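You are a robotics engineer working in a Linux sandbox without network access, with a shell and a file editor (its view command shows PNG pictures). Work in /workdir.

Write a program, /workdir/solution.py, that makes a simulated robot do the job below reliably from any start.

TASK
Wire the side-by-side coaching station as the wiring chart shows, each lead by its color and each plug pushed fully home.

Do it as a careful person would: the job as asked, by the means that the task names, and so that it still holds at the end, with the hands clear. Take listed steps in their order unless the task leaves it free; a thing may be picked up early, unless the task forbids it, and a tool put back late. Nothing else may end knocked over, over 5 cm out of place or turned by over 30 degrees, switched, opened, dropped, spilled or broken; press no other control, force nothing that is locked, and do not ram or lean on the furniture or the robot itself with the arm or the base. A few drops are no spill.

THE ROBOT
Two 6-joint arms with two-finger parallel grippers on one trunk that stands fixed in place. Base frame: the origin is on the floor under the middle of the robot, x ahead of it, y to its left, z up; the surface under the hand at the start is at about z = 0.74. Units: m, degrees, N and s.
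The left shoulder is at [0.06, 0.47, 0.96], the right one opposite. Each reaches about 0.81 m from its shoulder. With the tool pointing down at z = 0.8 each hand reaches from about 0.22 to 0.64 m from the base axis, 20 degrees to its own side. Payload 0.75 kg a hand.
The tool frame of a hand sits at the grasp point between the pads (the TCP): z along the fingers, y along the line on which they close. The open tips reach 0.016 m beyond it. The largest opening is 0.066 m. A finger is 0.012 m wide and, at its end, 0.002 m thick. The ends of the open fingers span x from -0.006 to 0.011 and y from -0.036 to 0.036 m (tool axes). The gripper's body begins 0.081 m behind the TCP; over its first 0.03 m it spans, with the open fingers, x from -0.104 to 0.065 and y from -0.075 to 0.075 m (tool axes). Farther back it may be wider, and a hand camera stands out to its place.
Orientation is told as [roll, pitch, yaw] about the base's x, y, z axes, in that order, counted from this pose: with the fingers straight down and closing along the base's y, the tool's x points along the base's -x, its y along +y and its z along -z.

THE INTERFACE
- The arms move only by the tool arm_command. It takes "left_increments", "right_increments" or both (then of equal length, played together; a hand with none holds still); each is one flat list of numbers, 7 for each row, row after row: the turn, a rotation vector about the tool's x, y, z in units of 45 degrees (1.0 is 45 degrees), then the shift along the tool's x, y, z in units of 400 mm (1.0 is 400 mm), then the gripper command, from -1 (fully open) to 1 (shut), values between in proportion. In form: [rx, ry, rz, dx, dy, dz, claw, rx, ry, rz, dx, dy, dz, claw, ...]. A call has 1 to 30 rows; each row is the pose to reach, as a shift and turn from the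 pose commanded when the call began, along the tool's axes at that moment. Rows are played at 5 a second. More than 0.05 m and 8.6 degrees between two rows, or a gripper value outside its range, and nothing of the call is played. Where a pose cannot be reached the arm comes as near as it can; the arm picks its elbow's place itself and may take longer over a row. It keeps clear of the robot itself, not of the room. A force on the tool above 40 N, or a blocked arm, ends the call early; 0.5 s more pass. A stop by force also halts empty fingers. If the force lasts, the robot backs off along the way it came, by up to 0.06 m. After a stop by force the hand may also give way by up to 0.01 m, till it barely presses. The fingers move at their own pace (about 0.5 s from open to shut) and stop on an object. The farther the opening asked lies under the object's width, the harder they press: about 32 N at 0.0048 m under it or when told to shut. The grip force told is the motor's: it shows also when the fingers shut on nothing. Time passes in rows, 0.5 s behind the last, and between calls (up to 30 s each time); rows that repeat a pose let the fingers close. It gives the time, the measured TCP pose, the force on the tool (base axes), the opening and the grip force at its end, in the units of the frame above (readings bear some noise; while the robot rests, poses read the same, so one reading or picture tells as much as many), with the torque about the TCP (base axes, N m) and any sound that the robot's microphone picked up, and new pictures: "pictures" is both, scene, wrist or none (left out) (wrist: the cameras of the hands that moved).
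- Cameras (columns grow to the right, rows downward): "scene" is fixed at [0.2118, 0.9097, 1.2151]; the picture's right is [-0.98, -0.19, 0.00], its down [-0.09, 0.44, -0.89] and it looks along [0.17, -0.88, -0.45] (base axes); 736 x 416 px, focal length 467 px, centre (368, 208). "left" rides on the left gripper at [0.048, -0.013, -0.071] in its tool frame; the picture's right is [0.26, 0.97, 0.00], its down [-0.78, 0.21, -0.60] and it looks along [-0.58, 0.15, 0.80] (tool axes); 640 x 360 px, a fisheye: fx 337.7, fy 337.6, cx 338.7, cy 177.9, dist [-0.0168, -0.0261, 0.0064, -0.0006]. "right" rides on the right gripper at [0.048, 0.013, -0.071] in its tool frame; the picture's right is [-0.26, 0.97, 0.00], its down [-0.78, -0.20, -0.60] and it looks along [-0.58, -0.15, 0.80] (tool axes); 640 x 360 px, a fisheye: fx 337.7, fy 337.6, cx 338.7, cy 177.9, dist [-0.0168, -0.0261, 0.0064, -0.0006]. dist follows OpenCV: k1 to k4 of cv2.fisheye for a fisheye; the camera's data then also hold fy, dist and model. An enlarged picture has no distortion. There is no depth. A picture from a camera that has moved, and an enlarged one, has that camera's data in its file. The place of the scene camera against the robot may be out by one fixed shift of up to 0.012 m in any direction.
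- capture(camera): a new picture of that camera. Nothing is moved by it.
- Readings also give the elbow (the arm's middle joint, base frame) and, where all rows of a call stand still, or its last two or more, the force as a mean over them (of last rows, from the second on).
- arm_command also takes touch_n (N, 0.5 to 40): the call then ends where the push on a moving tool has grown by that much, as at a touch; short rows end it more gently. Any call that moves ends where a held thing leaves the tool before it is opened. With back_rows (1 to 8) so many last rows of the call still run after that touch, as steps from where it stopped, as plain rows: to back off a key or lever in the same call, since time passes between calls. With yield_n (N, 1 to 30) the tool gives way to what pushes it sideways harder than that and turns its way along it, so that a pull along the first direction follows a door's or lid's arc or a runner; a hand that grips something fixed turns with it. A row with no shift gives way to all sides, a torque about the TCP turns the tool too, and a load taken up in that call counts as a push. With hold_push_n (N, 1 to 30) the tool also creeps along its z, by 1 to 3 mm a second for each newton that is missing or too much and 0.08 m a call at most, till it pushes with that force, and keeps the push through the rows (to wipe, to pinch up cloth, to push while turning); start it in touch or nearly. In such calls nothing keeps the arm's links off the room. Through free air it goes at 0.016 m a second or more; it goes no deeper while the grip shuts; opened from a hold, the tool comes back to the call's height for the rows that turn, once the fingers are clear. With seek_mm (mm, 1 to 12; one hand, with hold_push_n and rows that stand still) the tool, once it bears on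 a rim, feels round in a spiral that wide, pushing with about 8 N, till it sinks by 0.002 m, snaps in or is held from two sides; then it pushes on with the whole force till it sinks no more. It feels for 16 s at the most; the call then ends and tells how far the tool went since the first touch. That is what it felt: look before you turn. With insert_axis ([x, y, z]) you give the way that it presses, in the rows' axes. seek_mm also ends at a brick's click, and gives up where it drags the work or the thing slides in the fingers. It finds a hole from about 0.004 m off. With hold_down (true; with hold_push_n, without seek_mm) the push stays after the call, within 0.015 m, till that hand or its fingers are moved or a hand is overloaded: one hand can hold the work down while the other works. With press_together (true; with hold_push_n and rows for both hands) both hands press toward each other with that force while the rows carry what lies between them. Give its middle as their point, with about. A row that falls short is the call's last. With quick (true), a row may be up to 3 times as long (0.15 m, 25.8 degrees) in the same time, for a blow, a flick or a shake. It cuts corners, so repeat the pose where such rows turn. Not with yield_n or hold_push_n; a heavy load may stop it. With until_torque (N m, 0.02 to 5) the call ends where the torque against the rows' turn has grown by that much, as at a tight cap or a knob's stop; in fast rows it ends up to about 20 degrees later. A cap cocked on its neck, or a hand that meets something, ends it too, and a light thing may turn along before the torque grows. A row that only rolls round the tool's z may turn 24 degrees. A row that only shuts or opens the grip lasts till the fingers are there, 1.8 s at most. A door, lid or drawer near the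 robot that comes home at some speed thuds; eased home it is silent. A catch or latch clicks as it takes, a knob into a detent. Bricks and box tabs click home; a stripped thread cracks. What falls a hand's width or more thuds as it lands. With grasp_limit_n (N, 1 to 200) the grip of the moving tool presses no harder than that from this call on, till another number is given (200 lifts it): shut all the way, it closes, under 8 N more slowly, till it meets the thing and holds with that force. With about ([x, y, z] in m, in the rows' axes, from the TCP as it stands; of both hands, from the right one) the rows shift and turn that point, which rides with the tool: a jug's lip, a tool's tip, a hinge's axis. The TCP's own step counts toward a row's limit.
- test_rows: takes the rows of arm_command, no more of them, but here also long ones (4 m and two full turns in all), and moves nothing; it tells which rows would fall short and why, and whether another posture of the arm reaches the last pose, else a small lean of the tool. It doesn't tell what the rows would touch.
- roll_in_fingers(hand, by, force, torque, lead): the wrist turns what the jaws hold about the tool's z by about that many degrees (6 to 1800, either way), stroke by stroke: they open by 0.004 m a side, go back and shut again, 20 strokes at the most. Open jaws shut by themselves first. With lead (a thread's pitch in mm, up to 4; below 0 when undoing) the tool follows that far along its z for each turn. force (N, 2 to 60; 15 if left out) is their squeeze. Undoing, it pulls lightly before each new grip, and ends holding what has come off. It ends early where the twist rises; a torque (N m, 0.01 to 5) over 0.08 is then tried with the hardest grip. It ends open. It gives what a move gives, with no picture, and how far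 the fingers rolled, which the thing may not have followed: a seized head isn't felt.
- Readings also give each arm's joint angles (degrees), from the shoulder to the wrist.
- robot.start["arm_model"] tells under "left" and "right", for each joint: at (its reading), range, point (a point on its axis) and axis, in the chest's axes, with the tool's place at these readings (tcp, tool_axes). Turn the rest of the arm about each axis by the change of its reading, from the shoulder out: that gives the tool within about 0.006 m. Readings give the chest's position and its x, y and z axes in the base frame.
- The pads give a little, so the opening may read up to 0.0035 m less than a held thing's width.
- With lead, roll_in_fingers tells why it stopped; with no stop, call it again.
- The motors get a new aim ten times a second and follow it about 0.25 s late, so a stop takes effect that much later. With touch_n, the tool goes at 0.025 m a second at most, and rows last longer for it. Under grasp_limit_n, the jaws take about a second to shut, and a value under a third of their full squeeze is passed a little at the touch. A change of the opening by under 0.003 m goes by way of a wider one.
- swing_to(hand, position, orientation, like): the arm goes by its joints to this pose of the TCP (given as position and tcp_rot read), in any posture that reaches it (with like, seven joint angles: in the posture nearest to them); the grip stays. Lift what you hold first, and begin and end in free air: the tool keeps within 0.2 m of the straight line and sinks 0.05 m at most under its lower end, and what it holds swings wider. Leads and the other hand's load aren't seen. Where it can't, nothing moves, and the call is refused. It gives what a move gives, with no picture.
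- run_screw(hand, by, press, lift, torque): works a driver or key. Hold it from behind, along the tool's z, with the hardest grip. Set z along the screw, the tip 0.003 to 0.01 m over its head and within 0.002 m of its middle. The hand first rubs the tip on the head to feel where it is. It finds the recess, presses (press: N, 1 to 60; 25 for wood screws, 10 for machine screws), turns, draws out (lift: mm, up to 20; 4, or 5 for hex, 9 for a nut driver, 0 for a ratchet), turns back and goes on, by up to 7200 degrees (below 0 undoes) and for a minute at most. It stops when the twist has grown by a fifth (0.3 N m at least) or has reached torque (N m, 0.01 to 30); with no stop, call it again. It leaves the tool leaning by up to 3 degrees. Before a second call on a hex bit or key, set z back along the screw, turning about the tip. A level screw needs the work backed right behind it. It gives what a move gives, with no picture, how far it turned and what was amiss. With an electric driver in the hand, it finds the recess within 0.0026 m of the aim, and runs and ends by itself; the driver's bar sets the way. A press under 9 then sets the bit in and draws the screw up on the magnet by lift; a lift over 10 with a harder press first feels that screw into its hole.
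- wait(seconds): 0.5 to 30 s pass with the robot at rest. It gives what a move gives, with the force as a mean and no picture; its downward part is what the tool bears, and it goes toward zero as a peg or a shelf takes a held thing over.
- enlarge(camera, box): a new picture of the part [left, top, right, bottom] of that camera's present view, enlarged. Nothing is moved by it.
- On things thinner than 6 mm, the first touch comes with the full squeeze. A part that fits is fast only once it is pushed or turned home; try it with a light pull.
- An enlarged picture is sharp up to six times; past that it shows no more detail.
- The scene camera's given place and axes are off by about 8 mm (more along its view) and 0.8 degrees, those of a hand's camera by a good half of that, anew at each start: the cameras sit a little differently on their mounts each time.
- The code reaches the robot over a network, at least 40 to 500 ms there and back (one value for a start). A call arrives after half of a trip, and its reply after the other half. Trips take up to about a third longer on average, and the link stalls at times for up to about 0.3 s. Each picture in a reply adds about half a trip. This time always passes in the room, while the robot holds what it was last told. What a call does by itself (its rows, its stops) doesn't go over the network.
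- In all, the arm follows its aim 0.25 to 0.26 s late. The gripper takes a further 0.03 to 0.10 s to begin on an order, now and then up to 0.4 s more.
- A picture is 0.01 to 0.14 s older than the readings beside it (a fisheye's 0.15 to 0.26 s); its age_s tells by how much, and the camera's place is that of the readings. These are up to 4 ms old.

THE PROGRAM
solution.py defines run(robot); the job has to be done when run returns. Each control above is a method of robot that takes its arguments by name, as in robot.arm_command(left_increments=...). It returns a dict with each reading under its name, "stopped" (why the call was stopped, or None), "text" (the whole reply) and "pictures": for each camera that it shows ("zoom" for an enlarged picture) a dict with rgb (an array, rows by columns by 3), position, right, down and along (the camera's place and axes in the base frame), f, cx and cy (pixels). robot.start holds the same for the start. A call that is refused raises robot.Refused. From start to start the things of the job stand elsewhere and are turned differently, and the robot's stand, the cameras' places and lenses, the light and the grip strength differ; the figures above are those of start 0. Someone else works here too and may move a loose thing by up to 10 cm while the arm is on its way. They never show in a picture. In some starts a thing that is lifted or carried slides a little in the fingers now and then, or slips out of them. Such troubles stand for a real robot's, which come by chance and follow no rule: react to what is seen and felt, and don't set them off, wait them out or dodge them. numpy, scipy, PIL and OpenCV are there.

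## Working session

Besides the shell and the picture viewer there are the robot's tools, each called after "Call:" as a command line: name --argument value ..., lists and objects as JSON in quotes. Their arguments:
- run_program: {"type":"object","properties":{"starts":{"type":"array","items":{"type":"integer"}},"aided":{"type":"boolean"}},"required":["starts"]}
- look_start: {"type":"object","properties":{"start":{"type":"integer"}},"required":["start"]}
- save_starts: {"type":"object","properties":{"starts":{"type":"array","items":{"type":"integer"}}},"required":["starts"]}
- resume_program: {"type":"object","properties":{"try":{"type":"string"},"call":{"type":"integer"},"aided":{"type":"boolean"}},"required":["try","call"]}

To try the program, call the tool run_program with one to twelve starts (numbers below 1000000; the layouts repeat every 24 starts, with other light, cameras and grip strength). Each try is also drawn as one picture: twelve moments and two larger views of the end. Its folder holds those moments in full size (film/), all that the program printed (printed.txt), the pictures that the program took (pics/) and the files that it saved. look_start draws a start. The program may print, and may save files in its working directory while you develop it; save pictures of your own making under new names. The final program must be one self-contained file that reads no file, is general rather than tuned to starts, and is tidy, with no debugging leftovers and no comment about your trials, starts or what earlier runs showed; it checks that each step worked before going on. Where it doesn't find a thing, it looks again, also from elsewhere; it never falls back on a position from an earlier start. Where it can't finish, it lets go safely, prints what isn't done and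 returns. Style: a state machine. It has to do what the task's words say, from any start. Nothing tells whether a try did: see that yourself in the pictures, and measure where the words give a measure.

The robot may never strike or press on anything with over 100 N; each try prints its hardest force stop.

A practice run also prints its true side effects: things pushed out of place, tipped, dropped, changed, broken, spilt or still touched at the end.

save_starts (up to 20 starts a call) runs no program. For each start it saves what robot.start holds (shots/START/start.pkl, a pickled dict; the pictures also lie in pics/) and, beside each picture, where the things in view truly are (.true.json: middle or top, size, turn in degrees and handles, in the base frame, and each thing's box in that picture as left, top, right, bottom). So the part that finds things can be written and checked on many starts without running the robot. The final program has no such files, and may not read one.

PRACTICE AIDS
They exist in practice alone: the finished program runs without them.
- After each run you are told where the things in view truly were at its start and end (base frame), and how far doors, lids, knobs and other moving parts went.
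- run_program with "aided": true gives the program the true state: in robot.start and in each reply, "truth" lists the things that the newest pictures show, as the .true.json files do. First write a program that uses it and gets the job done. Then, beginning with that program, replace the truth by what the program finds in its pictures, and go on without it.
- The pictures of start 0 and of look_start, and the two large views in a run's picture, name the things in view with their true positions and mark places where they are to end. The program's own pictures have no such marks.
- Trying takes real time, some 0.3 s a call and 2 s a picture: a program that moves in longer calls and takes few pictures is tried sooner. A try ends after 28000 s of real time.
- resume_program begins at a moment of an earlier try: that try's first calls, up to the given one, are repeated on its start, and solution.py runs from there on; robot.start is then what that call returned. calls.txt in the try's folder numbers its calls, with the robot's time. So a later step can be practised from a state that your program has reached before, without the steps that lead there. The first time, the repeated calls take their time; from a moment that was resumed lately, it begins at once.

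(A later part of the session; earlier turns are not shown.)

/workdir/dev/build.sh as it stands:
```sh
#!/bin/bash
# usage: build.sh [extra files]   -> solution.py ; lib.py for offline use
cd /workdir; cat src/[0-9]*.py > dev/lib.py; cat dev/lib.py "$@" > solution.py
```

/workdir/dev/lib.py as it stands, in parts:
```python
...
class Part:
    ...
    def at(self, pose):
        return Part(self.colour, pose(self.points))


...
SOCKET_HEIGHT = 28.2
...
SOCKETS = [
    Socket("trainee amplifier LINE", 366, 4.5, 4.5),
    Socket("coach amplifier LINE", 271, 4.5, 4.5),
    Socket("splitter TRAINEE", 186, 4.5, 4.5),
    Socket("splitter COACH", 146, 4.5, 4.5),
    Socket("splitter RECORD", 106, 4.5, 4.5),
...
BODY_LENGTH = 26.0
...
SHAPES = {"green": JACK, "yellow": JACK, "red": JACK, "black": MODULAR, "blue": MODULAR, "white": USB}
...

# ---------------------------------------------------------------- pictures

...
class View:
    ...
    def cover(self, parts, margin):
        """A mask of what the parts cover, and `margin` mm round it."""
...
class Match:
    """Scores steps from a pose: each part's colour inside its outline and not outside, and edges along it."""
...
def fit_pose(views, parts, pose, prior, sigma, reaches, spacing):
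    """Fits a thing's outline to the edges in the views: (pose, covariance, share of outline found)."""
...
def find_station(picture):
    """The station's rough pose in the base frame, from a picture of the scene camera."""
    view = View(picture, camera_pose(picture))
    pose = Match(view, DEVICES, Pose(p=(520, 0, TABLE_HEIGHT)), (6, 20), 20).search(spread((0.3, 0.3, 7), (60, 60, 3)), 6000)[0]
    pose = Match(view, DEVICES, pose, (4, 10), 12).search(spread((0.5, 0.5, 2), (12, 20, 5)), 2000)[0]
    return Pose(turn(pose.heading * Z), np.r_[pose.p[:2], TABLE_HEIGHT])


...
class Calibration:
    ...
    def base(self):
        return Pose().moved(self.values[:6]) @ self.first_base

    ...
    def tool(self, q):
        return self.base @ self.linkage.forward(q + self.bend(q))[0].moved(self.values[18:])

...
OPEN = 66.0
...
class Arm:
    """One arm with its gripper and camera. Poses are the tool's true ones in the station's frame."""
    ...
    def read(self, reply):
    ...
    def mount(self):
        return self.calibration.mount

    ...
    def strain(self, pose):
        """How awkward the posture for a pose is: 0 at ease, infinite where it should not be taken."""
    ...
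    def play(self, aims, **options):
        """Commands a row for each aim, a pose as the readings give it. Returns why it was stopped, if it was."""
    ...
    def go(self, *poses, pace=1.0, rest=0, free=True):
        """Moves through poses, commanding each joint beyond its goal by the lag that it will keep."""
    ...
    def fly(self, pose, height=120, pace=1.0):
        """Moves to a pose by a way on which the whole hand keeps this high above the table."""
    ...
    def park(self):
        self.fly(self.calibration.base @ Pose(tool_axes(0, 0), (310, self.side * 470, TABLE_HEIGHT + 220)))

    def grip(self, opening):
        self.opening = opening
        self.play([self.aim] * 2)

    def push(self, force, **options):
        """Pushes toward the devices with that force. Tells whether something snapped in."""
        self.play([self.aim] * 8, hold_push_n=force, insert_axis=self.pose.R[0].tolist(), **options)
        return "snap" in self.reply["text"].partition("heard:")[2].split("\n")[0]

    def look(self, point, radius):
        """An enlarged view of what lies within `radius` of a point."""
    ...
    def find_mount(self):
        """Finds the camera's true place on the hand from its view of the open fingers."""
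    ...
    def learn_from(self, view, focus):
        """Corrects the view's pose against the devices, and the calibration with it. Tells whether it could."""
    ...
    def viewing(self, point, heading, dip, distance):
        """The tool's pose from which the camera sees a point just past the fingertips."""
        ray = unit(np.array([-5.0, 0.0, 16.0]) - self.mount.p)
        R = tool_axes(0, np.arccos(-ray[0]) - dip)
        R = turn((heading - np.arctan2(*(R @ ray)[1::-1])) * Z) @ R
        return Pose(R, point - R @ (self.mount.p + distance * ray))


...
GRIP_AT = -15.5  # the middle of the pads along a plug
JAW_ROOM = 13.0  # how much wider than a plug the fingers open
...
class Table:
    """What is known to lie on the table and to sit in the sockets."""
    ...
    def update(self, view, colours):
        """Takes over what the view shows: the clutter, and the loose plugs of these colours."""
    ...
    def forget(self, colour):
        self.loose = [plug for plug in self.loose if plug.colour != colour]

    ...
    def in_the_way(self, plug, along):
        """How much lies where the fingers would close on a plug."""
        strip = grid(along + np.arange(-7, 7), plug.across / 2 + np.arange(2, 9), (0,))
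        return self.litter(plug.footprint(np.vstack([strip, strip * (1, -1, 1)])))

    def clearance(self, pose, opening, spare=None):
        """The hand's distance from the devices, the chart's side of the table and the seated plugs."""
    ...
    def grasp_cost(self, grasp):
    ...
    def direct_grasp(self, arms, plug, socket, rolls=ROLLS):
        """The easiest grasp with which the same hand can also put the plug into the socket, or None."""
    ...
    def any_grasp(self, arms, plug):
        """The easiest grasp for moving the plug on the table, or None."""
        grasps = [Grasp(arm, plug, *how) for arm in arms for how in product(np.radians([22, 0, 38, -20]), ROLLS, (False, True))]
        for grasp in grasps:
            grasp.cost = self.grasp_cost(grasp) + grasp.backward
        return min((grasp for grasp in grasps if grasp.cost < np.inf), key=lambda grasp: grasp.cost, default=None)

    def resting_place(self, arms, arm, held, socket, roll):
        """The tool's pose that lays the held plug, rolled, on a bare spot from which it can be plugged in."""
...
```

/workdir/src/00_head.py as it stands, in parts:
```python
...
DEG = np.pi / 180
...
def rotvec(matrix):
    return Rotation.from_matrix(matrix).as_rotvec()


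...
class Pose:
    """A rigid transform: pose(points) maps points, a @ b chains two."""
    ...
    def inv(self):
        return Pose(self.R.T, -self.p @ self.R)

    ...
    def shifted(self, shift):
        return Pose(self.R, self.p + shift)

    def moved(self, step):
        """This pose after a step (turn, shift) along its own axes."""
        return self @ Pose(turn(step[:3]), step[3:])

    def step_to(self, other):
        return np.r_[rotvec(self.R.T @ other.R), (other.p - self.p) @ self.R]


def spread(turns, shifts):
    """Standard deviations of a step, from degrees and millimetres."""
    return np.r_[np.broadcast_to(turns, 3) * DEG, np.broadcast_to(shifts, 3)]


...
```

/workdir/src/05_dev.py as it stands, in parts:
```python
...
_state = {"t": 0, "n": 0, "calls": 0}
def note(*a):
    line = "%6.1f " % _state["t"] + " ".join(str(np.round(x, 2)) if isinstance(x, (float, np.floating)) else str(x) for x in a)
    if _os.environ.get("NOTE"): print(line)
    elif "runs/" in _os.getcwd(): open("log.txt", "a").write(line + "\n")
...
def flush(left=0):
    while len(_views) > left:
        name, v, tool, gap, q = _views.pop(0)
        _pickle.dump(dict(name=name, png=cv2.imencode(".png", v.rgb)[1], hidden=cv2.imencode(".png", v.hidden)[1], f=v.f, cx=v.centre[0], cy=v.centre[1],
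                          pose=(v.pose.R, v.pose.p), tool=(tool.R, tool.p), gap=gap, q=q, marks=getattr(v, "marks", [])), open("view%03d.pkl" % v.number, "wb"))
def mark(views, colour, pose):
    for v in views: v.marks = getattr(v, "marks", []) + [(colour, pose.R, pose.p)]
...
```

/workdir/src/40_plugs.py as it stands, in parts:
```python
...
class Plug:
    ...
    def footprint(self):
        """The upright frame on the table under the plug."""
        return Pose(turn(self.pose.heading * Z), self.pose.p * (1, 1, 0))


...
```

```bash
cd /workdir && cat >> src/40_plugs.py <<'E'
def refit(view, plug, sigma, pivot):
    """The plug fitted to the view, given that it is off by a step of about `sigma` at x = pivot."""
    about = Pose(p=pivot * X)
    parts, prior = [part.at(about.inv) for part in plug.parts], plug.pose @ about
    pose, score = Match(view, parts, prior, (0.8, 2), 2).search(sigma, 1200)
    pose = fit_pose([view], parts, pose, prior, sigma, (1.5, 1.0, 0.6), 1)[0]
    return Plug(plug.colour, pose @ about.inv, score)


E
cat > src/80_job.py <<'E'
# ---------------------------------------------------------------- the job

PATIENCE = 15  # setbacks with one lead before it is given up


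class Job:
    """The state machine: each state is a method that returns the next one."""

    def __init__(self, robot):
        self.robot, self.table = robot, Table()
        self.arms, self.arm = [], None
        self.wiring = {}  # socket: colour
        self.confirmed = set()  # sockets whose plug was seen home since a lead was last moved
        self.setbacks = dict.fromkeys(SHAPES, 0)
        self.colour = self.socket = self.grasp = None
        self.held = None  # the plug in the fingers, with its pose in the tool's axes
        self.misses = self.searches = 0

    def run(self):
        state = self.survey
        while state:
            note("==", state.__name__, self.colour, self.socket and self.socket.name, self.setbacks.get(self.colour))  #DEV
            if _state["t"] > DEV_LIMIT: state = self.finish  #DEV
            try:
                state = state()
            except (Interrupted, self.robot.Refused) as reason:
                print("A move was interrupted:", reason)
                state = None if state == self.finish else self.recover

    def use(self, arm):
        if self.arm not in (None, arm):
            self.arm.park()
        self.arm = arm
        return arm

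    def watch(self, point, radius, distance, heading, dip, arms=None):
        """Takes a hand to where it sees the point from about that direction (degrees), and looks."""
        options = []
        for arm, swing, nod in product(arms or self.arms, (0, -25, 25, -50, 50, -80, 80, 180), (0, -12, 12)):
            pose = arm.viewing(point, (heading + swing) * DEG, (dip + nod) * DEG, distance)
            change = min(abs(swing), 200 - abs(swing)) / 50 + abs(nod) / 20 + 1.5 * (arm is not self.arm)
            options.append((arm.strain(pose) + change + 20 - self.table.clearance(pose, OPEN), arm, pose))
        _, arm, pose = min(options, key=lambda option: option[0])
        self.use(arm).opening = OPEN
        arm.fly(pose)
        return arm.look(point, radius)

    def setback(self, reason):
        print(f"{self.colour} lead: {reason}")
        note("!!", reason)  #DEV
        self.setbacks[self.colour] += 1

    def survey(self):
        """Finds the devices, and calibrates each arm against them."""
        station = find_station(self.robot.start["pictures"]["scene"])
        self.arms = [Arm(self.robot, name, station) for name in ("left", "right")]
        self.arm = self.arms[1]
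        for arm in self.arms:
            arm.find_mount()
            for y, heading, dip, distance in ((250, 0, 50, 340), (150, -30, 45, 320), (50, -55, 40, 300), (320, 35, 60, 280)):
                focus = np.array([0, arm.side * y, SOCKET_HEIGHT])
                arm.learn_from(self.watch(focus - 30 * X, 170, distance, arm.side * heading, dip, [arm]), focus)
            for y, heading in ((430, 50), (260, -30), (80, -60)):
                view = self.watch(np.array([-120, arm.side * y, 0]), 170, 300, arm.side * heading, 62, [arm])
                arm.learn_from(view, np.array([0, arm.side * min(y, 360), SOCKET_HEIGHT]))
                self.table.update(view, SHAPES)
        return self.read_chart

    def read_chart(self):
        self.wiring = dict(zip(SOCKETS, "green yellow green yellow red black black blue red white white blue".split()))
        return self.choose

    def choose(self):
        """Picks the next plug, its socket and the grasp. A begun lead goes first, then the one nearest the devices."""
        table = self.table
        vacant = {socket: colour for socket, colour in self.wiring.items()
                  if socket not in table.seated and self.setbacks[colour] < PATIENCE}
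        if not vacant:
            return self.inspect

        def plugs_of(colour):
            clearest = sorted((plug for plug in table.loose if plug.colour == colour), key=lambda plug: -plug.score)
            return clearest[:list(vacant.values()).count(colour)]

        def turn_of(colour):
            nearest = max((plug.middle[0] for plug in plugs_of(colour)), default=-400)
            covered = sum(table.in_the_way(plug, GRIP_AT) for plug in plugs_of(colour))
            return self.setbacks[colour] // 3, colour not in table.seated.values(), 400 * covered - nearest

        self.colour = min(vacant.values(), key=turn_of)
        plugs, sockets = plugs_of(self.colour), [socket for socket in vacant if vacant[socket] == self.colour]
        options = []
        for plug, socket in product(plugs, sockets):
            direct = table.direct_grasp(self.arms, plug, socket)
            grasp = direct or table.any_grasp(self.arms, plug)
            crossed = sum(plug.footprint.inv(other.middle)[1] for other in plugs) * sum(end.y - socket.y for end in sockets) < -1
            if grasp:
                cost = grasp.cost + 3 * (direct is None) + 2.5 * crossed + 8 * table.in_the_way(plug, GRIP_AT) - 2 * plug.score
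                options.append((cost, grasp, socket))
        if not options:
            return self.search
        _, self.grasp, self.socket = min(options, key=lambda option: option[0])
        note("grasp", self.grasp.arm.name, self.grasp.plug.middle, self.grasp.plug.pose.heading / DEG, "lean", self.grasp.lean / DEG, "roll", self.grasp.roll / DEG, self.grasp.backward, _)  #DEV
        return self.approach

    def search(self):
        """Looks over the table for a plug of the lead, beginning in front of its sockets."""
        middle = np.mean([socket.y for socket, colour in self.wiring.items() if colour == self.colour]) + 60
        self.table.forget(self.colour)
        self.searches += 1
        for y in middle + np.array([0, 170, -170, 340, -340]):
            if abs(y) < 560:
                heading = -np.sign(y) * (50, 80, 20)[self.setbacks[self.colour] % 3]
                if self.table.update(self.watch(np.array([-125, y, 0]), 170, 290, heading, 62), [self.colour]):
                    if self.searches < 3:
                        return self.choose
                    break
        self.searches = 0
        self.setback("no plug that can be taken is in sight")
        return self.choose

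    def approach(self):
        """Hovers over the plug and makes sure that it still lies there."""
        grasp, arm = self.grasp, self.use(self.grasp.arm)
        arm.opening = 44
        arm.fly(grasp.hover)
        view = arm.look(grasp.plug.middle, 55)
        self.table.loose.remove(grasp.plug)
        for plug in self.table.update(view, [self.colour]):
            if np.all(abs(grasp.plug.footprint.step_to(plug.footprint)) < spread(15, 18)):
                grasp.plug = refit(view, plug, spread((0.5, 0.5, 0.5), 0.4), -BODY_LENGTH / 2)
                truth_note("hover", arm, grasp.plug.pose, self.colour)  #DEV
                if self.table.grasp_cost(grasp) < np.inf:
                    return self.take
        self.setback("the plug does not lie as it was seen")
        return self.choose

    def take(self):
        """Sets the fingertips on the table either side of the plug, grips it and lifts it."""
        grasp, arm, plug = self.grasp, self.arm, self.grasp.plug
        grasp.along = min(GRIP_AT + np.arange(-3, 3), key=lambda x: self.table.in_the_way(plug, x) + abs(x - GRIP_AT) / 50)
        arm.opening = plug.across + JAW_ROOM
        for height in (20, 17, 15):
            arm.go(grasp.pose(JAW_ROOM, height), pace=0.4)
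            if abs(arm.pose.step_to(grasp.pose(JAW_ROOM, height))[4]) < 2:
                break
        self.confirmed.clear()
        self.table.loose = [other for other in self.table.loose if np.linalg.norm(other.middle - plug.middle) > 10]
        for height in (3, -2.5, -5, -7.5):
            arm.go(grasp.pose(JAW_ROOM, height), pace=0.2, free=False)
            if height < 0 and arm.pose.p[2] > grasp.pose(JAW_ROOM, height + 1.5).p[2]:
                break
        arm.opening = plug.across + 3
        arm.go(grasp.pose(3, height), pace=0.2, free=False)
        arm.grip(0)
        self.held = Plug(self.colour, grasp.pose(3).inv @ grasp.axis, 1)
        truth_note("gripped", arm, arm.pose @ self.held.pose, self.colour)  #DEV
        arm.go(arm.pose.shifted(15 * Z), arm.pose.shifted(60 * Z - 15 * plug.pose.R[:, 0]), pace=0.3)
        self.searches = self.misses = 0
        return self.weigh_up

    def weigh_up(self):
        """Tells from the finger gap how the plug is held."""
        arm, shape = self.arm, self.held.shape
        self.table.forget(self.colour)
        thickness = arm.gap + 1.2
        if thickness < 7:
            self.setback("the plug is not in the fingers")
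            return self.let_go
        if abs(thickness - shape.width) < 1:
            home = Pose(p=self.socket.centre) @ self.held.pose.inv
            fits = arm.strain(home) < np.inf and self.table.clearance(home, shape.width + 10) > 1 and not self.grasp.backward
            return self.carry if fits else self.put_down
        self.setback("the plug is not held by its sides")
        return self.put_down

    def carry(self):
        """Takes the plug to just in front of its socket."""
        self.arm.fly(Pose(p=self.socket.centre - 30 * X) @ self.held.pose.inv, height=65, pace=0.6)
        return self.align

    def align(self):
        """Sees the plug and the socket together, and sets the tip before the hole."""
        arm, socket, held = self.arm, self.socket, self.held
        if arm.gap < held.shape.width - 5:
            self.setback("the plug slipped out")
            return self.let_go
        view = arm.look(socket.centre - 20 * X, 60)
        hand = view.hidden
        view.hidden = hand | view.cover([part.at(arm.pose @ held.pose) for part in held.parts], 2.5)
        arm.learn_from(view, socket.centre)
        view.hidden, tool = hand, view.pose @ arm.mount.inv
        seen = refit(view, Plug(self.colour, tool @ held.pose, 1), spread((0.1, 4, 1.5), (3, 0.4, 0.8)), GRIP_AT)
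        mark([view], self.colour, seen.pose); note("in hand", seen.score, held.pose.step_to(tool.inv @ seen.pose) / spread(1, 1)); truth_note("align", arm, seen.pose, self.colour)  #DEV
        if seen.score > 0.25:
            held.pose = tool.inv @ seen.pose
        goal = arm.pose @ tool.inv @ Pose(p=socket.centre - held.shape.tip[0] * X) @ held.pose.inv
        for back in (6, 3, 2.5, 2):
            arm.go(goal.shifted(-back * X), pace=0.2)
            if back < 6 and np.linalg.norm((arm.pose.p - goal.p)[1:]) < 1:
                break
        truth_note("before", arm, tool @ Pose() @ held.pose, self.colour)  #DEV
        return self.insert

    def insert(self):
        """Feels for the hole and pushes the plug home."""
        arm, tip = self.arm, self.held.shape.tip[0]

        def short():
            return -(arm.pose @ self.held.pose).p[0]

        snapped = arm.push(18, seek_mm=5)
        truth_note("pushed", arm, arm.pose @ self.held.pose, self.colour)  #DEV
        if not snapped and short() < tip - 4:
            snapped = arm.push(28)
            truth_note("pushed more", arm, arm.pose @ self.held.pose, self.colour)  #DEV
        if snapped or short() < tip - 4:
            self.table.seated[self.socket] = self.colour
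            return self.let_go
        mark([arm.look(self.socket.centre - 10 * X, 30)], self.colour, arm.pose @ self.held.pose)  #DEV
        arm.go(Pose(p=self.socket.centre - 26 * X) @ self.held.pose.inv, pace=0.2, rest=1)
        self.misses += 1
        if self.misses < 3:
            return self.align
        self.setback("the plug does not go in")
        return self.put_down

    def put_down(self):
        """Lays the plug where it can be taken better; one held by its flat faces is rolled to tip over."""
        arm, shape = self.arm, self.held.shape
        on_side = not shape.round and abs(arm.gap + 1.2 - shape.height) < 1
        roll = on_side * 52 * DEG * (-1) ** self.setbacks[self.colour]
        pose = self.table.resting_place(self.arms, arm, self.held, self.socket, roll)
        arm.fly(pose.shifted(15 * Z), height=60, pace=0.6)
        arm.go(pose, pace=0.2, free=False)
        return self.let_go

    def let_go(self):
        """Opens the fingers a little and lifts the hand clear."""
        arm = self.arm
        arm.grip(max(arm.gap, 10) + 10)
        self.held = None
        arm.go(arm.pose.shifted((-3, 0, 20)), arm.pose.shifted((-15, 0, 55)), pace=0.4)
        return self.check if self.socket in self.table.seated else self.choose

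    def check(self):
        """Looks along the devices' front at how deep the plug sits in the socket."""
        socket, self.colour = self.socket, self.table.seated[self.socket]
        view = self.watch(socket.centre - 10 * X, 75, 210, -75 * np.sign(socket.y), 60)
        self.arm.learn_from(view, socket.centre)
        seen = refit(view, Plug(self.colour, Pose(p=socket.centre - 2 * X), 1), spread((0.1, 1, 1), (5, 0.5, 0.5)), 0)
        mark([view], self.colour, seen.pose); note("seat", seen.score, seen.pose.p - socket.centre); truth_note("check", self.arm, seen.pose, self.colour)  #DEV
        if seen.score > 0.25:
            self.confirmed.add(socket)
        else:
            del self.table.seated[socket]
            self.setback("the plug is not in its socket")
        return self.choose

    def recover(self):
        """After an interrupted move: lifts the hand, and lays down what it still holds."""
        self.setback("starting over with this plug")
        arm = self.arm
        arm.play([arm.aim.shifted(height * Z) for height in range(10, 60, 10)])
        self.table.forget(self.colour)
        return self.put_down if self.held and arm.gap > 6 and self.setbacks[self.colour] < PATIENCE else self.let_go

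    def inspect(self):
        """Checks once more each plug that has not been seen since a lead was moved."""
        self.socket = next((socket for socket in SOCKETS if socket in self.table.seated and socket not in self.confirmed), None)
        return self.check if self.socket else self.finish

    def finish(self):
        missing = [f"{colour} lead into {socket.name}" for socket, colour in self.wiring.items() if socket not in self.confirmed]
        print("Not done: " + ", ".join(missing) if missing else "All plugs are home.")
        self.arm.park()


def run(robot):
    Job(robot).run()
    flush()  #DEV
E
python - <<'E'
s=open('/workdir/src/05_dev.py').read()
s=s.replace('#DEV}','''DEV_LIMIT = 1100
def truth_note(tag, arm, pose, colour):
    truth = arm.reply.get("truth")
    note("pose", tag, pose.p, rotvec(pose.R) / DEG)
    if truth:
        things = [t for t in (truth["things"] if isinstance(truth, dict) else truth) if t["name"] == colour + " plug"]
        mid = pose(((SHAPES[colour].tip[0] - 36) / 2, 0, 0))
        for t in sorted(things, key=lambda t: np.linalg.norm(arm.calibration.base(1000 * np.array(t["centre"])) - mid))[:1]:
            note("TRUTH", tag, t["centre"], "err", arm.calibration.base(1000 * np.array(t["centre"])) - mid, "yaw", t.get("yaw"), "tilt", t.get("tilt"), t.get("foot_top_z"))
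#DEV}''')
open('/workdir/src/05_dev.py','w').write(s)
E
bash dev/build.sh; python -c "import sys;sys.path.insert(0,'dev');import lib"
```

```text
(no output)
```

Call:
run_program --starts '[19,23,5]' --aided true

```text
start 19: the program ran to its end; ended at 974 s after 480 calls; force stops 2, the hardest at 40 N; side effects: none; picture: runs/009_start19/film.png
truly, at the start (base frame, m): green lead middle [0.404, 0.288, 0.743]; green plug middle [0.351, 0.401, 0.746], turned 31.0 degrees; green plug middle [0.392, 0.426, 0.746], turned 31.0 degrees; black lead middle [0.324, -0.02, 0.743]; black plug middle [0.328, 0.115, 0.746], turned -12.0 degrees; black plug middle [0.375, 0.105, 0.746], turned -12.0 degrees; white lead middle [0.493, -0.375, 0.742]; white plug middle [0.472, -0.244, 0.745], turned -2.0 degrees; white plug middle [0.52, -0.245, 0.745], turned -2.0 degrees; yellow lead middle [0.449, 0.176, 0.743]; yellow plug middle [0.47, 0.313, 0.746], turned -32.0 degrees; yellow plug middle [0.511, 0.288, 0.746], turned -32.0 degrees; red lead middle [0.475, -0.084, 0.743]; red plug middle [0.482, 0.051, 0.746], turned -13.0 degrees; red plug middle [0.529, 0.04, 0.746], turned -13.0 degrees; blue lead middle [0.408, -0.272, 0.743]
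truly, at the end (base frame, m): green lead middle [0.444, 0.324, 0.755]; green plug middle [0.569, 0.405, 0.768], turned -90.0 degrees; green plug middle [0.569, 0.225, 0.768], turned -90.0 degrees; black lead middle [0.437, 0.059, 0.753]; black plug middle [0.568, 0.105, 0.768], turned -90.0 degrees; black plug middle [0.567, 0.016, 0.768], turned -92.0 degrees; white lead middle [0.438, -0.226, 0.752]; white plug middle [0.566, -0.191, 0.768], turned -89.0 degrees; white plug middle [0.566, -0.265, 0.768], turned -90.0 degrees; yellow lead middle [0.442, 0.227, 0.753]; yellow plug middle [0.569, 0.31, 0.768], turned -90.0 degrees; yellow plug middle [0.569, 0.185, 0.768], turned -90.0 degrees; red lead middle [0.472, 0.063, 0.747]; red plug middle [0.569, 0.145, 0.768], turned -89.0 degrees; red plug middle [0.569, 0.135, 0.746], turned -24.0 degrees; blue lead middle [0.452, -0.18, 0.755]
red lead: no plug that can be taken is in sight
red lead: no plug that can be taken is in sight
red lead: no plug that can be taken is in sight
blue lead: the plug does not lie as it was seen
blue lead: the plug does not lie as it was seen
green lead: the plug is not in its socket
black lead: no plug that can be taken is in sight
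red lead: no plug that can be taken is in sight
red lead: no plug that can be taken is in sight
red lead: no plug that can be taken is in sight
red lead: no plug that can be taken is in sight
red lead: no plug that can be taken is in sight
red lead: no plug that can be taken is in sight
red lead: no plug that can be taken is in sight
red lead: no plug that can be taken is in sight
red lead: no plug that can be taken is in sight
red lead: no plug that can be taken is in sight
red lead: no plug that can be taken is in sight
red lead: no plug that can be taken is in sight
Not done: red lead into recorder INPUT

start 23: the simulator could not run this start; take another

start 5: the program ran to its end; ended at 1116 s after 573 calls; force stops 3, the hardest at 44 N; side effects: none; picture: runs/009_start5/film.png
truly, at the start (base frame, m): green lead middle [0.286, 0.235, 0.744]; green plug middle [0.245, 0.365, 0.746], turned 7.0 degrees; green plug middle [0.293, 0.368, 0.746], turned 8.0 degrees; black lead middle [0.288, 0.023, 0.743]; black plug middle [0.248, 0.151, 0.746], turned 8.0 degrees; black plug middle [0.295, 0.159, 0.747], turned 7.0 degrees; white lead middle [0.293, -0.276, 0.742]; white plug middle [0.234, -0.157, 0.745], turned 16.0 degrees; white plug middle [0.281, -0.144, 0.745], turned 16.0 degrees; yellow lead middle [0.321, 0.325, 0.743]; yellow plug middle [0.327, 0.46, 0.746], turned -12.0 degrees; yellow plug middle [0.373, 0.45, 0.746], turned -13.0 degrees; red lead middle [0.381, -0.055, 0.743]; red plug middle [0.363, 0.062, 0.746], turned 23.0 degrees; red plug middle [0.407, 0.08, 0.746], turned 23.0 degrees; blue lead middle [0.383, -0.262, 0.743]
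truly, at the end (base frame, m): green lead middle [0.308, 0.22, 0.748]; green plug middle [0.233, 0.356, 0.746], turned 5.0 degrees; green plug middle [0.465, 0.275, 0.768], turned -90.0 degrees; black lead middle [0.338, 0.104, 0.753]; black plug middle [0.468, 0.155, 0.768], turned -90.0 degrees; black plug middle [0.468, 0.065, 0.768], turned -90.0 degrees; white lead middle [0.257, -0.161, 0.711]; white plug middle [0.173, -0.162, 0.539], turned 11.0 degrees; white plug middle [0.461, -0.142, 0.765], turned -88.0 degrees; yellow lead middle [0.339, 0.294, 0.752]; yellow plug middle [0.469, 0.36, 0.768], turned -90.0 degrees; yellow plug middle [0.469, 0.235, 0.768], turned -90.0 degrees; red lead middle [0.361, 0.051, 0.751]; red plug middle [0.469, 0.195, 0.768], turned -90.0 degrees; red plug middle [0.469, -0.099, 0.768], turned -90.0 degrees; blue lead middle [0.353, -0.129, 0.753]
yellow lead: the plug is not in its socket
white lead: the plug does not lie as it was seen
black lead: no plug that can be taken is in sight
white lead: the plug does not lie as it was seen
white lead: the plug is not in the fingers
A move was interrupted: stopped in row 1 (left hand): the force on the tool passed its limit at 40 N (the readings are from after the stop); the commanded pose is now the measured one
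green lead: starting over with this plug
green lead: the plug is not in the fingers
green lead: the plug is not in the fingers
green lead: no plug that can be taken is in sight
green lead: the plug is not in the fingers
green lead: the plug is not in the fingers
white lead: no plug that can be taken is in sight
white lead: no plug that can be taken is in sight
white lead: no plug that can be taken is in sight
green lead: no plug that can be taken is in sight
green lead: the plug is not in the fingers
green lead: the plug is not in the fingers
white lead: no plug that can be taken is in sight
white lead: no plug that can be taken is in sight
white lead: no plug that can be taken is in sight
green lead: no plug that can be taken is in sight
green lead: the plug is not in the fingers
green lead: the plug is not in the fingers
white lead: no plug that can be taken is in sight
white lead: no plug that can be taken is in sight
white lead: no plug that can be taken is in sight
Not done: green lead into trainee amplifier LINE, yellow lead into coach amplifier LINE, green lead into splitter TRAINEE, yellow lead into splitter COACH, red lead into splitter RECORD, black lead into splitter PHONE, black lead into console AUDIO, blue lead into console NET, red lead into recorder INPUT, white lead into recorder USB, white lead into hub USB, blue lead into hub VOICE
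```

```bash
cd /workdir; ls runs | tail -3
```

```text
009_start19
009_start23
009_start5
```

```bash
cd /workdir && for s in 19 5 23; do echo == $s; ls -lt --time-style=full-iso runs/009_start$s | awk '{print $6,$7,$9}' | sed -n '2,7p;$p'; done; tail -22 runs/009_start23/log.txt | cut -c1-330; free -m; df -h /workdir | tail -1; ps aux --sort=-%cpu | head -5 | cut -c1-200
```

```text
== 19
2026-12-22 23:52:19.341138417 film
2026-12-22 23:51:26.879260654 view157.pkl
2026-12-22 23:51:26.860156532 view156.pkl
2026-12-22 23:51:26.837140775 view155.pkl
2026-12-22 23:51:26.813140776 log.txt
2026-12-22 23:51:26.809220066 trace.pkl
1970-01-01 00:00:00.000000000 film.png
== 5
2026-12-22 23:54:45.461131855 film
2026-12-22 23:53:55.673406803 view147.pkl
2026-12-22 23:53:55.651359053 view146.pkl
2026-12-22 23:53:55.626630451 view145.pkl
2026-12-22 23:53:55.599656547 log.txt
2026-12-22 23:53:55.592135458 trace.pkl
1970-01-01 00:00:00.000000000 film.png
== 23
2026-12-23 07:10:29.767795574 log.txt
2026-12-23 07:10:29.765076982 printed.txt
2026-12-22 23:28:58.414131829 trace.pkl
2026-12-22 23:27:47.852032683 view019.pkl
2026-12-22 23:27:47.797188151 pics
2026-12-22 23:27:05.814515085 view018.pkl
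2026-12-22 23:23:49.525918586 solution.py
 161.0 == recover red splitter RECORD 1227737
 161.0 !! starting over with this plug
 161.0 == recover red splitter RECORD 1227738
 161.0 !! starting over with this plug
 161.0 == recover red splitter RECORD 1227739
 161.0 !! starting over with this plug
 161.0 == recover red splitter RECORD 1227740
 161.0 !! starting over with this plug
 161.0 == recover red splitter RECORD 1227741
 161.0 !! starting over with this plug
 161.0 == recover red splitter RECORD 1227742
 161.0 !! starting over with this plug
 161.0 == recover red splitter RECORD 1227743
 161.0 !! starting over with this plug
 161.0 == recover red splitter RECORD 1227744
 161.0 !! starting over with this plug
 161.0 == recover red splitter RECORD 1227745
 161.0 !! starting over with this plug
 161.0 == recover red splitter RECORD 1227746
 161.0 !! starting over with this plug
 161.0 == recover red splitter RECORD 1227747
 161.0 !! starting over with this plug
               total        used        free      shared  buff/cache   available
Mem:            3984         508         287          13        3484        3475
Swap:              0           0           0
/dev/vda        252G   13G   69G  16% /
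USER       PID %CPU %MEM    VSZ   RSS TTY      STAT START   TIME COMMAND
root         1  2.3  0.3  65268 13036 ?        S<Ll Dec22  12:31 /process_api --firecracker-init --addr 0.0.0.0:2024 --max-ws-buffer-size 32768 --block-local-connections --log-vsock-port 5002 --contro
root       675  0.5  0.0      0     0 ?        I    Dec22   3:04 [kdamond.0]
root      2955  0.1  0.0      0     0 ?        I    06:29   0:03 [kworker/1:2-cgroup_pidlist_destroy]
```

```bash
cd /workdir && head -c 1500 runs/009_start23/printed.txt | head -8 | cut -c1-400; n=$(grep -n -m1 "== recover" runs/009_start23/log.txt | cut -d: -f1); head -$((n+3)) runs/009_start23/log.txt > /tmp/l && mv /tmp/l runs/009_start23/log.txt; head -c 3000 runs/009_start23/printed.txt > /tmp/p; tail -c 600 runs/009_start23/printed.txt; mv /tmp/p runs/009_start23/printed.txt; tail -25 runs/009_start23/log.txt | cut -c1-260; wc -l runs/009_start23/calls.txt; tail -2 runs/009_start23/calls.txt | cut -c1-300
```

```text
A move was interrupted: out of reach
red lead: starting over with this plug
A move was interrupted: out of reach
red lead: starting over with this plug
A move was interrupted: out of reach
red lead: starting over with this plug
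A move was interrupted: out of reach
red lead: starting over with this plug

red lead: starting over with this plug
A move was interrupted: -1.1363636363636362 is not a number from -1 to 1
red lead: starting over with this plug
A move was interrupted: -1.1363636363636362 is not a number from -1 to 1
red lead: starting over with this plug
A move was interrupted: -1.1363636363636362 is not a number from -1 to 1
red lead: starting over with this plug
A move was interrupted: -1.1363636363636362 is not a number from -1 to 1
red lead: starting over with this plug
A move was interrupted: -1.1363636363636362 is not a number from -1 to 1
red lead: starting over with this plug
 129.6   #61 view 22 r f 582.3 drift [0.12 0.55 0.08]
 129.6       located 12 12 2 2
 129.6     learn right [0.21 0.19 0.19 1.2  0.76 1.22] [-0.08 -0.15  0.01 -0.88  0.44  1.38]
 129.6 in hand 0.74 [-0.    0.47  0.23 -1.91  0.14 -0.33]
 129.6 pose align [-32.31 104.39  27.19] [-0.34  0.02  0.02]
 129.6 TRUTH align [0.489, -0.007, 0.766] err [ 5.09 -4.55 -0.08] yaw -90.0 tilt 90 [0.76, 0.772]
 131.7   #62 r [-35.6 105.5  38.6] F [-4.9 -7.8  1.2] gap 10.5  
 131.7       go [-0.07 -0.66  1.03  0.13 -0.93  0.25] [ 0.32 -0.35 -1.59]
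 133.2   #63 r [-31.8 106.3  40.8] F [-3.3 -3.  -1.3] gap 10.5  
 133.2       go [ 0.04 -0.39  0.93 -0.13 -0.6   0.31] [1.16 0.49 0.66]
 133.2 pose before [-32.31 104.39  27.19] [-0.34  0.02  0.02]
 133.2 TRUTH before [0.505, -0.006, 0.768] err [21.09 -3.65  1.93] yaw -90.0 tilt 90 [0.762, 0.774]
 133.2 == insert red splitter RECORD 0
 145.6   #64 r [-10.6 107.6  62.3] F [-4.5 -6.3 -0.1] gap 10.5 {'hold_push_n': 18, 'insert_axis': [-0.8624732092037112, 0.005554677677487425, 0.5060722369007711], 'seek_mm': 5} the right tool went since the first touch: [0.0208, -0.0046, 0.013] | stopped in ro
 145.6 pose pushed [  5.42 108.18  49.13] [0.98 2.87 0.93]
 145.6 TRUTH pushed [0.519, -0.004, 0.786] err [-2.65 -5.34 -2.55] yaw -77.0 tilt 23 [0.76, 0.811]
 147.3   #65 r [ -9.8 118.1  66.4] F [-22.1 -13.5   4.1] gap 10.5 {'hold_push_n': 28, 'insert_axis': [-0.8861980907467274, -0.011708664511018728, 0.4631585593856857]} 
 147.3 pose pushed more [  5.87 118.95  52.81] [1.36 4.25 1.52]
 147.3 TRUTH pushed more [0.519, 0.006, 0.79] err [-3.05 -5.99 -2.5 ] yaw -76.0 tilt 22 [0.764, 0.816]
 147.3 == let_go red splitter RECORD 0
 148.5   #66 r [ -9.8 121.1  66.5] F [-17.7  -6.4   8.2] gap 21.8  
 148.5 == recover red splitter RECORD 0
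 148.5 !! starting over with this plug
 150.3   #67 r [  6.8 108.7 114.7] F [-1.6 -1.9  1. ] gap 20.4  
 150.3 == let_go red splitter RECORD 1wc: runs/009_start23/calls.txt: No such file or directory
tail: cannot open 'runs/009_start23/calls.txt' for reading: No such file or directory
```

```bash
cd /workdir && cat > dev/ins.py <<'E'
import sys,re,glob
for r in sys.argv[1:]:
  for d in sorted(glob.glob(f'/workdir/runs/{r}')):
    print(d.split('/')[-1]);o=''
    for l in open(d+'/log.txt'):
        t=l[:6].strip();b=' '.join(l[7:].split())
        if b.startswith('grasp'): g=b.split()[1][0]+' '+re.sub(r'\.\d+','',b[b.index('lean'):b.index('roll')+9])
        if b.startswith('== align'): o=t+' '+b[9:]+' '+g
        if b.startswith('in hand'): o+=' | '+b[8:]
        if b.startswith('== insert'): t0=float(t)
        if 'hold_push_n' in b:
            m=re.search(r'touch: (\[.*?\])',b);o+=f" | {float(t)-t0:.0f}s {[round(1000*x,1) for x in eval(m.group(1))] if m else ''}{' SNAP' if 'heard: snap' in b else ''} {b.split('hand): ')[-1][:14] if 'stopped' in b else ''}"
        if b.startswith('pose pushed'): o+=' x='+b.split('[')[1].split()[0]
        if b.startswith('seat') and o: print(o,'|',b);o=''
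E
python dev/ins.py '009_start19' 009_start5
```

```text
009_start19
86.5 red splitter RECORD 0 l lean 15 roll -15. | 0.83 [ 0. -3.21 0.6 0.14 -0.02 0.61] | 4s [13.5, 0.7, 0.0] SNAP it sank and be x=0.79 | seat 0.5 [ 0.26 -1.64 0.67]
171.9 yellow splitter COACH 0 l lean 22 roll 0  | 0.75 [ 0. -0.9 0.22 1.09 0. 0.16] | 5s [13.4, 0.8, -0.1] SNAP it sank and be x=1. | seat 0.64 [ 0.41 -0.31 -0.06]
214.4 yellow coach amplifier LINE 0 l lean 15 roll 0  | 0.77 [ 0. -0.65 0.5 -0.61 0.11 -0.08] | 4s [6.9, 0.1, -0.9] SNAP it sank and be x=2.03 | seat 0.62 [ 0.61 0.05 -0.28]
254.9 white hub USB 0 r lean 15 roll 0  | 0.69 [ 0. 0.22 1. -1.18 0.25 -0.15] | 4s [6.6, 0.6, 0.1] SNAP it sank and be x=0.68 | seat 0.51 [ 0.52 0.62 -0.04]
296.1 white recorder USB 0 r lean 22 roll 0  | 0.43 [-0. 4.02 1.43 8.47 0.26 -0.5 ] | 4s [8.7, 0.9, -1.9] SNAP it sank and be x=4.28 | seat 0.53 [ 0.21 0.33 -0.03]
339.2 blue hub VOICE 2 r lean 15 roll 0  | 0.69 [-0. -1.55 0.56 0.19 0.14 0.51] | 4s [6.2, 0.0, 0.4] SNAP it sank and be x=0.89 | seat 0.58 [ 0.32 0.75 -0. ]
380.2 blue console NET 2 r lean 30 roll 0  | 0.63 [-0. 0.11 0.28 -0.56 -0.1 0.11] | 5s [6.9, 0.5, -0.1] SNAP the force on t x=2.11 | seat 0.62 [ 1.23 0.45 -0.02]
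424.1 green splitter TRAINEE 0 l lean 15 roll 0  | 0.78 [-0. -0.95 0.46 0.26 0.07 0.17] | 18s [3.8, 10.2, -7.8]  x=-9.51 | 20s   x=2.4 | seat 0.06 [ 7.9 -0.25 0.17]
507.8 black console AUDIO 0 l lean 38 roll 0  | 0.49 [ 0. -1.89 -0.86 -2.23 -0.12 0.21] | 4s [8.1, 0.4, 3.6] SNAP the force on t x=-1.05 | seat 0.53 [ 1.22 0.61 -0.23]
605.4 black splitter PHONE 1 l lean 22 roll 0  | 0.57 [-0. 1.66 0.03 -0.79 0.05 -0.8 ] | 9s [6.7, -0.6, 0.1] SNAP it sank and be x=2.52 | seat 0.49 [ 1.8 -1.11 0.22]
648.8 green splitter TRAINEE 1 l lean 15 roll 0  | 0.8 [-0. -0.37 0.03 -0.28 -0.02 -0. ] | 7s [6.7, -0.4, 0.1] SNAP it sank and be x=1.48 | seat 0.66 [ 0.35 -0.18 -0.2 ]
695.4 green trainee amplifier LINE 1 l lean 15 roll 0  | 0.79 [-0. -0.53 0.85 -0.38 0.17 -0.1 ] | 5s [6.8, 0.1, -0.1] SNAP it sank and be x=1.2 | seat 0.6 [ 0.55 -0.38 -0.17]
009_start5
75.6 yellow splitter COACH 0 l lean 15 roll 0  | 0.8 [-0. -0.93 0.5 -0.26 0.16 0.07] | 8s [7.1, -0.5, -0.3] SNAP it sank and be x=0.94 | seat 0.64 [ 0.49 -0.23 -0.25]
114.3 yellow coach amplifier LINE 0 l lean 15 roll 0  | 0.7 [ 0. -0.89 0.86 0.42 0.28 0.4 ] | 15s [4.0, 10.0, -0.2]  x=-9.11 | 17s   x=6.44 | seat 0.01 [-12.56 -0.04 0.01]
162.4 yellow coach amplifier LINE 1 l lean 22 roll 0  | 0.68 [ 0. -0.19 0.27 -2.01 0.09 -0.27] | 4s [6.7, -0.1, -0.7] SNAP it sank and be x=1.06 | seat 0.62 [ 0.46 0.07 -0.38]
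226.1 red recorder INPUT 0 r lean 22 roll -15. | 0.68 [ 0. -1.85 -0.94 -0.43 -0.24 0.46] | 16s [9.1, -3.4, 2.2] it sank and be x=-5.26 | 19s  SNAP the force on t x=4.52 | seat 0.64 [0.45 0.57 0.05]
315.7 red splitter RECORD 0 l lean 22 roll 0  | 0.84 [-0. -0.54 0.46 -1.03 0.05 0.07] | 4s [6.6, 0.0, -0.3] SNAP it sank and be x=0.05 | seat 0.64 [ 0.45 0.01 -0.31]
362.1 black console AUDIO 0 l lean 22 roll 0  | 0.63 [-0. 0.52 1.61 1.12 0.11 -0.83] | 4s [8.4, -0.3, 0.8] SNAP it sank and be x=-1.17 | seat 0.51 [ 0.58 -0.26 -0.17]
427.9 black splitter PHONE 1 l lean 15 roll 0  | 0.46 [-0. 5.92 0.57 -3.09 -1. -2.77] | 4s [9.0, -0.5, 1.2] SNAP it sank and be x=-3.34 | seat 0.57 [ 0.42 -0.17 -0.26]
486.2 blue console NET 0 r lean 22 roll 0  | 0.63 [-0. 0.84 -0.28 -0.48 -0.11 -0.67] | 4s [8.8, 0.2, -0.3] SNAP it sank and be x=0.82 | seat 0.63 [1.06 0.39 0.15]
528.4 blue hub VOICE 0 r lean 15 roll 15 | 0.58 [ 0. -1.65 -0.28 1.07 -0.35 1.1 ] | 5s [6.9, 0.1, 0.2] SNAP it sank and be x=1.54 | seat 0.56 [0.31 0.57 0.03]
608.0 green splitter TRAINEE 1 l lean 15 roll 0  | 0.78 [-0. -8.36 0.46 -1.48 0.03 2.47] | 5s [11.7, -0.1, 1.9] it sank and be x=-1.7 | 6s  the force on t x=-2.94 | seat 0.7 [-3.17 -0.08 -0.29]
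755.7 white recorder USB 3 r lean 22 roll 0  | 0.6 [-0. -3.84 -1.26 -4.53 0.34 0.3 ] | 18s [4.6, -0.3, -1.8]  x=-4.53 | 20s   x=2.43 | seat 0.45 [-4.3 -0.68 -0.45]
```

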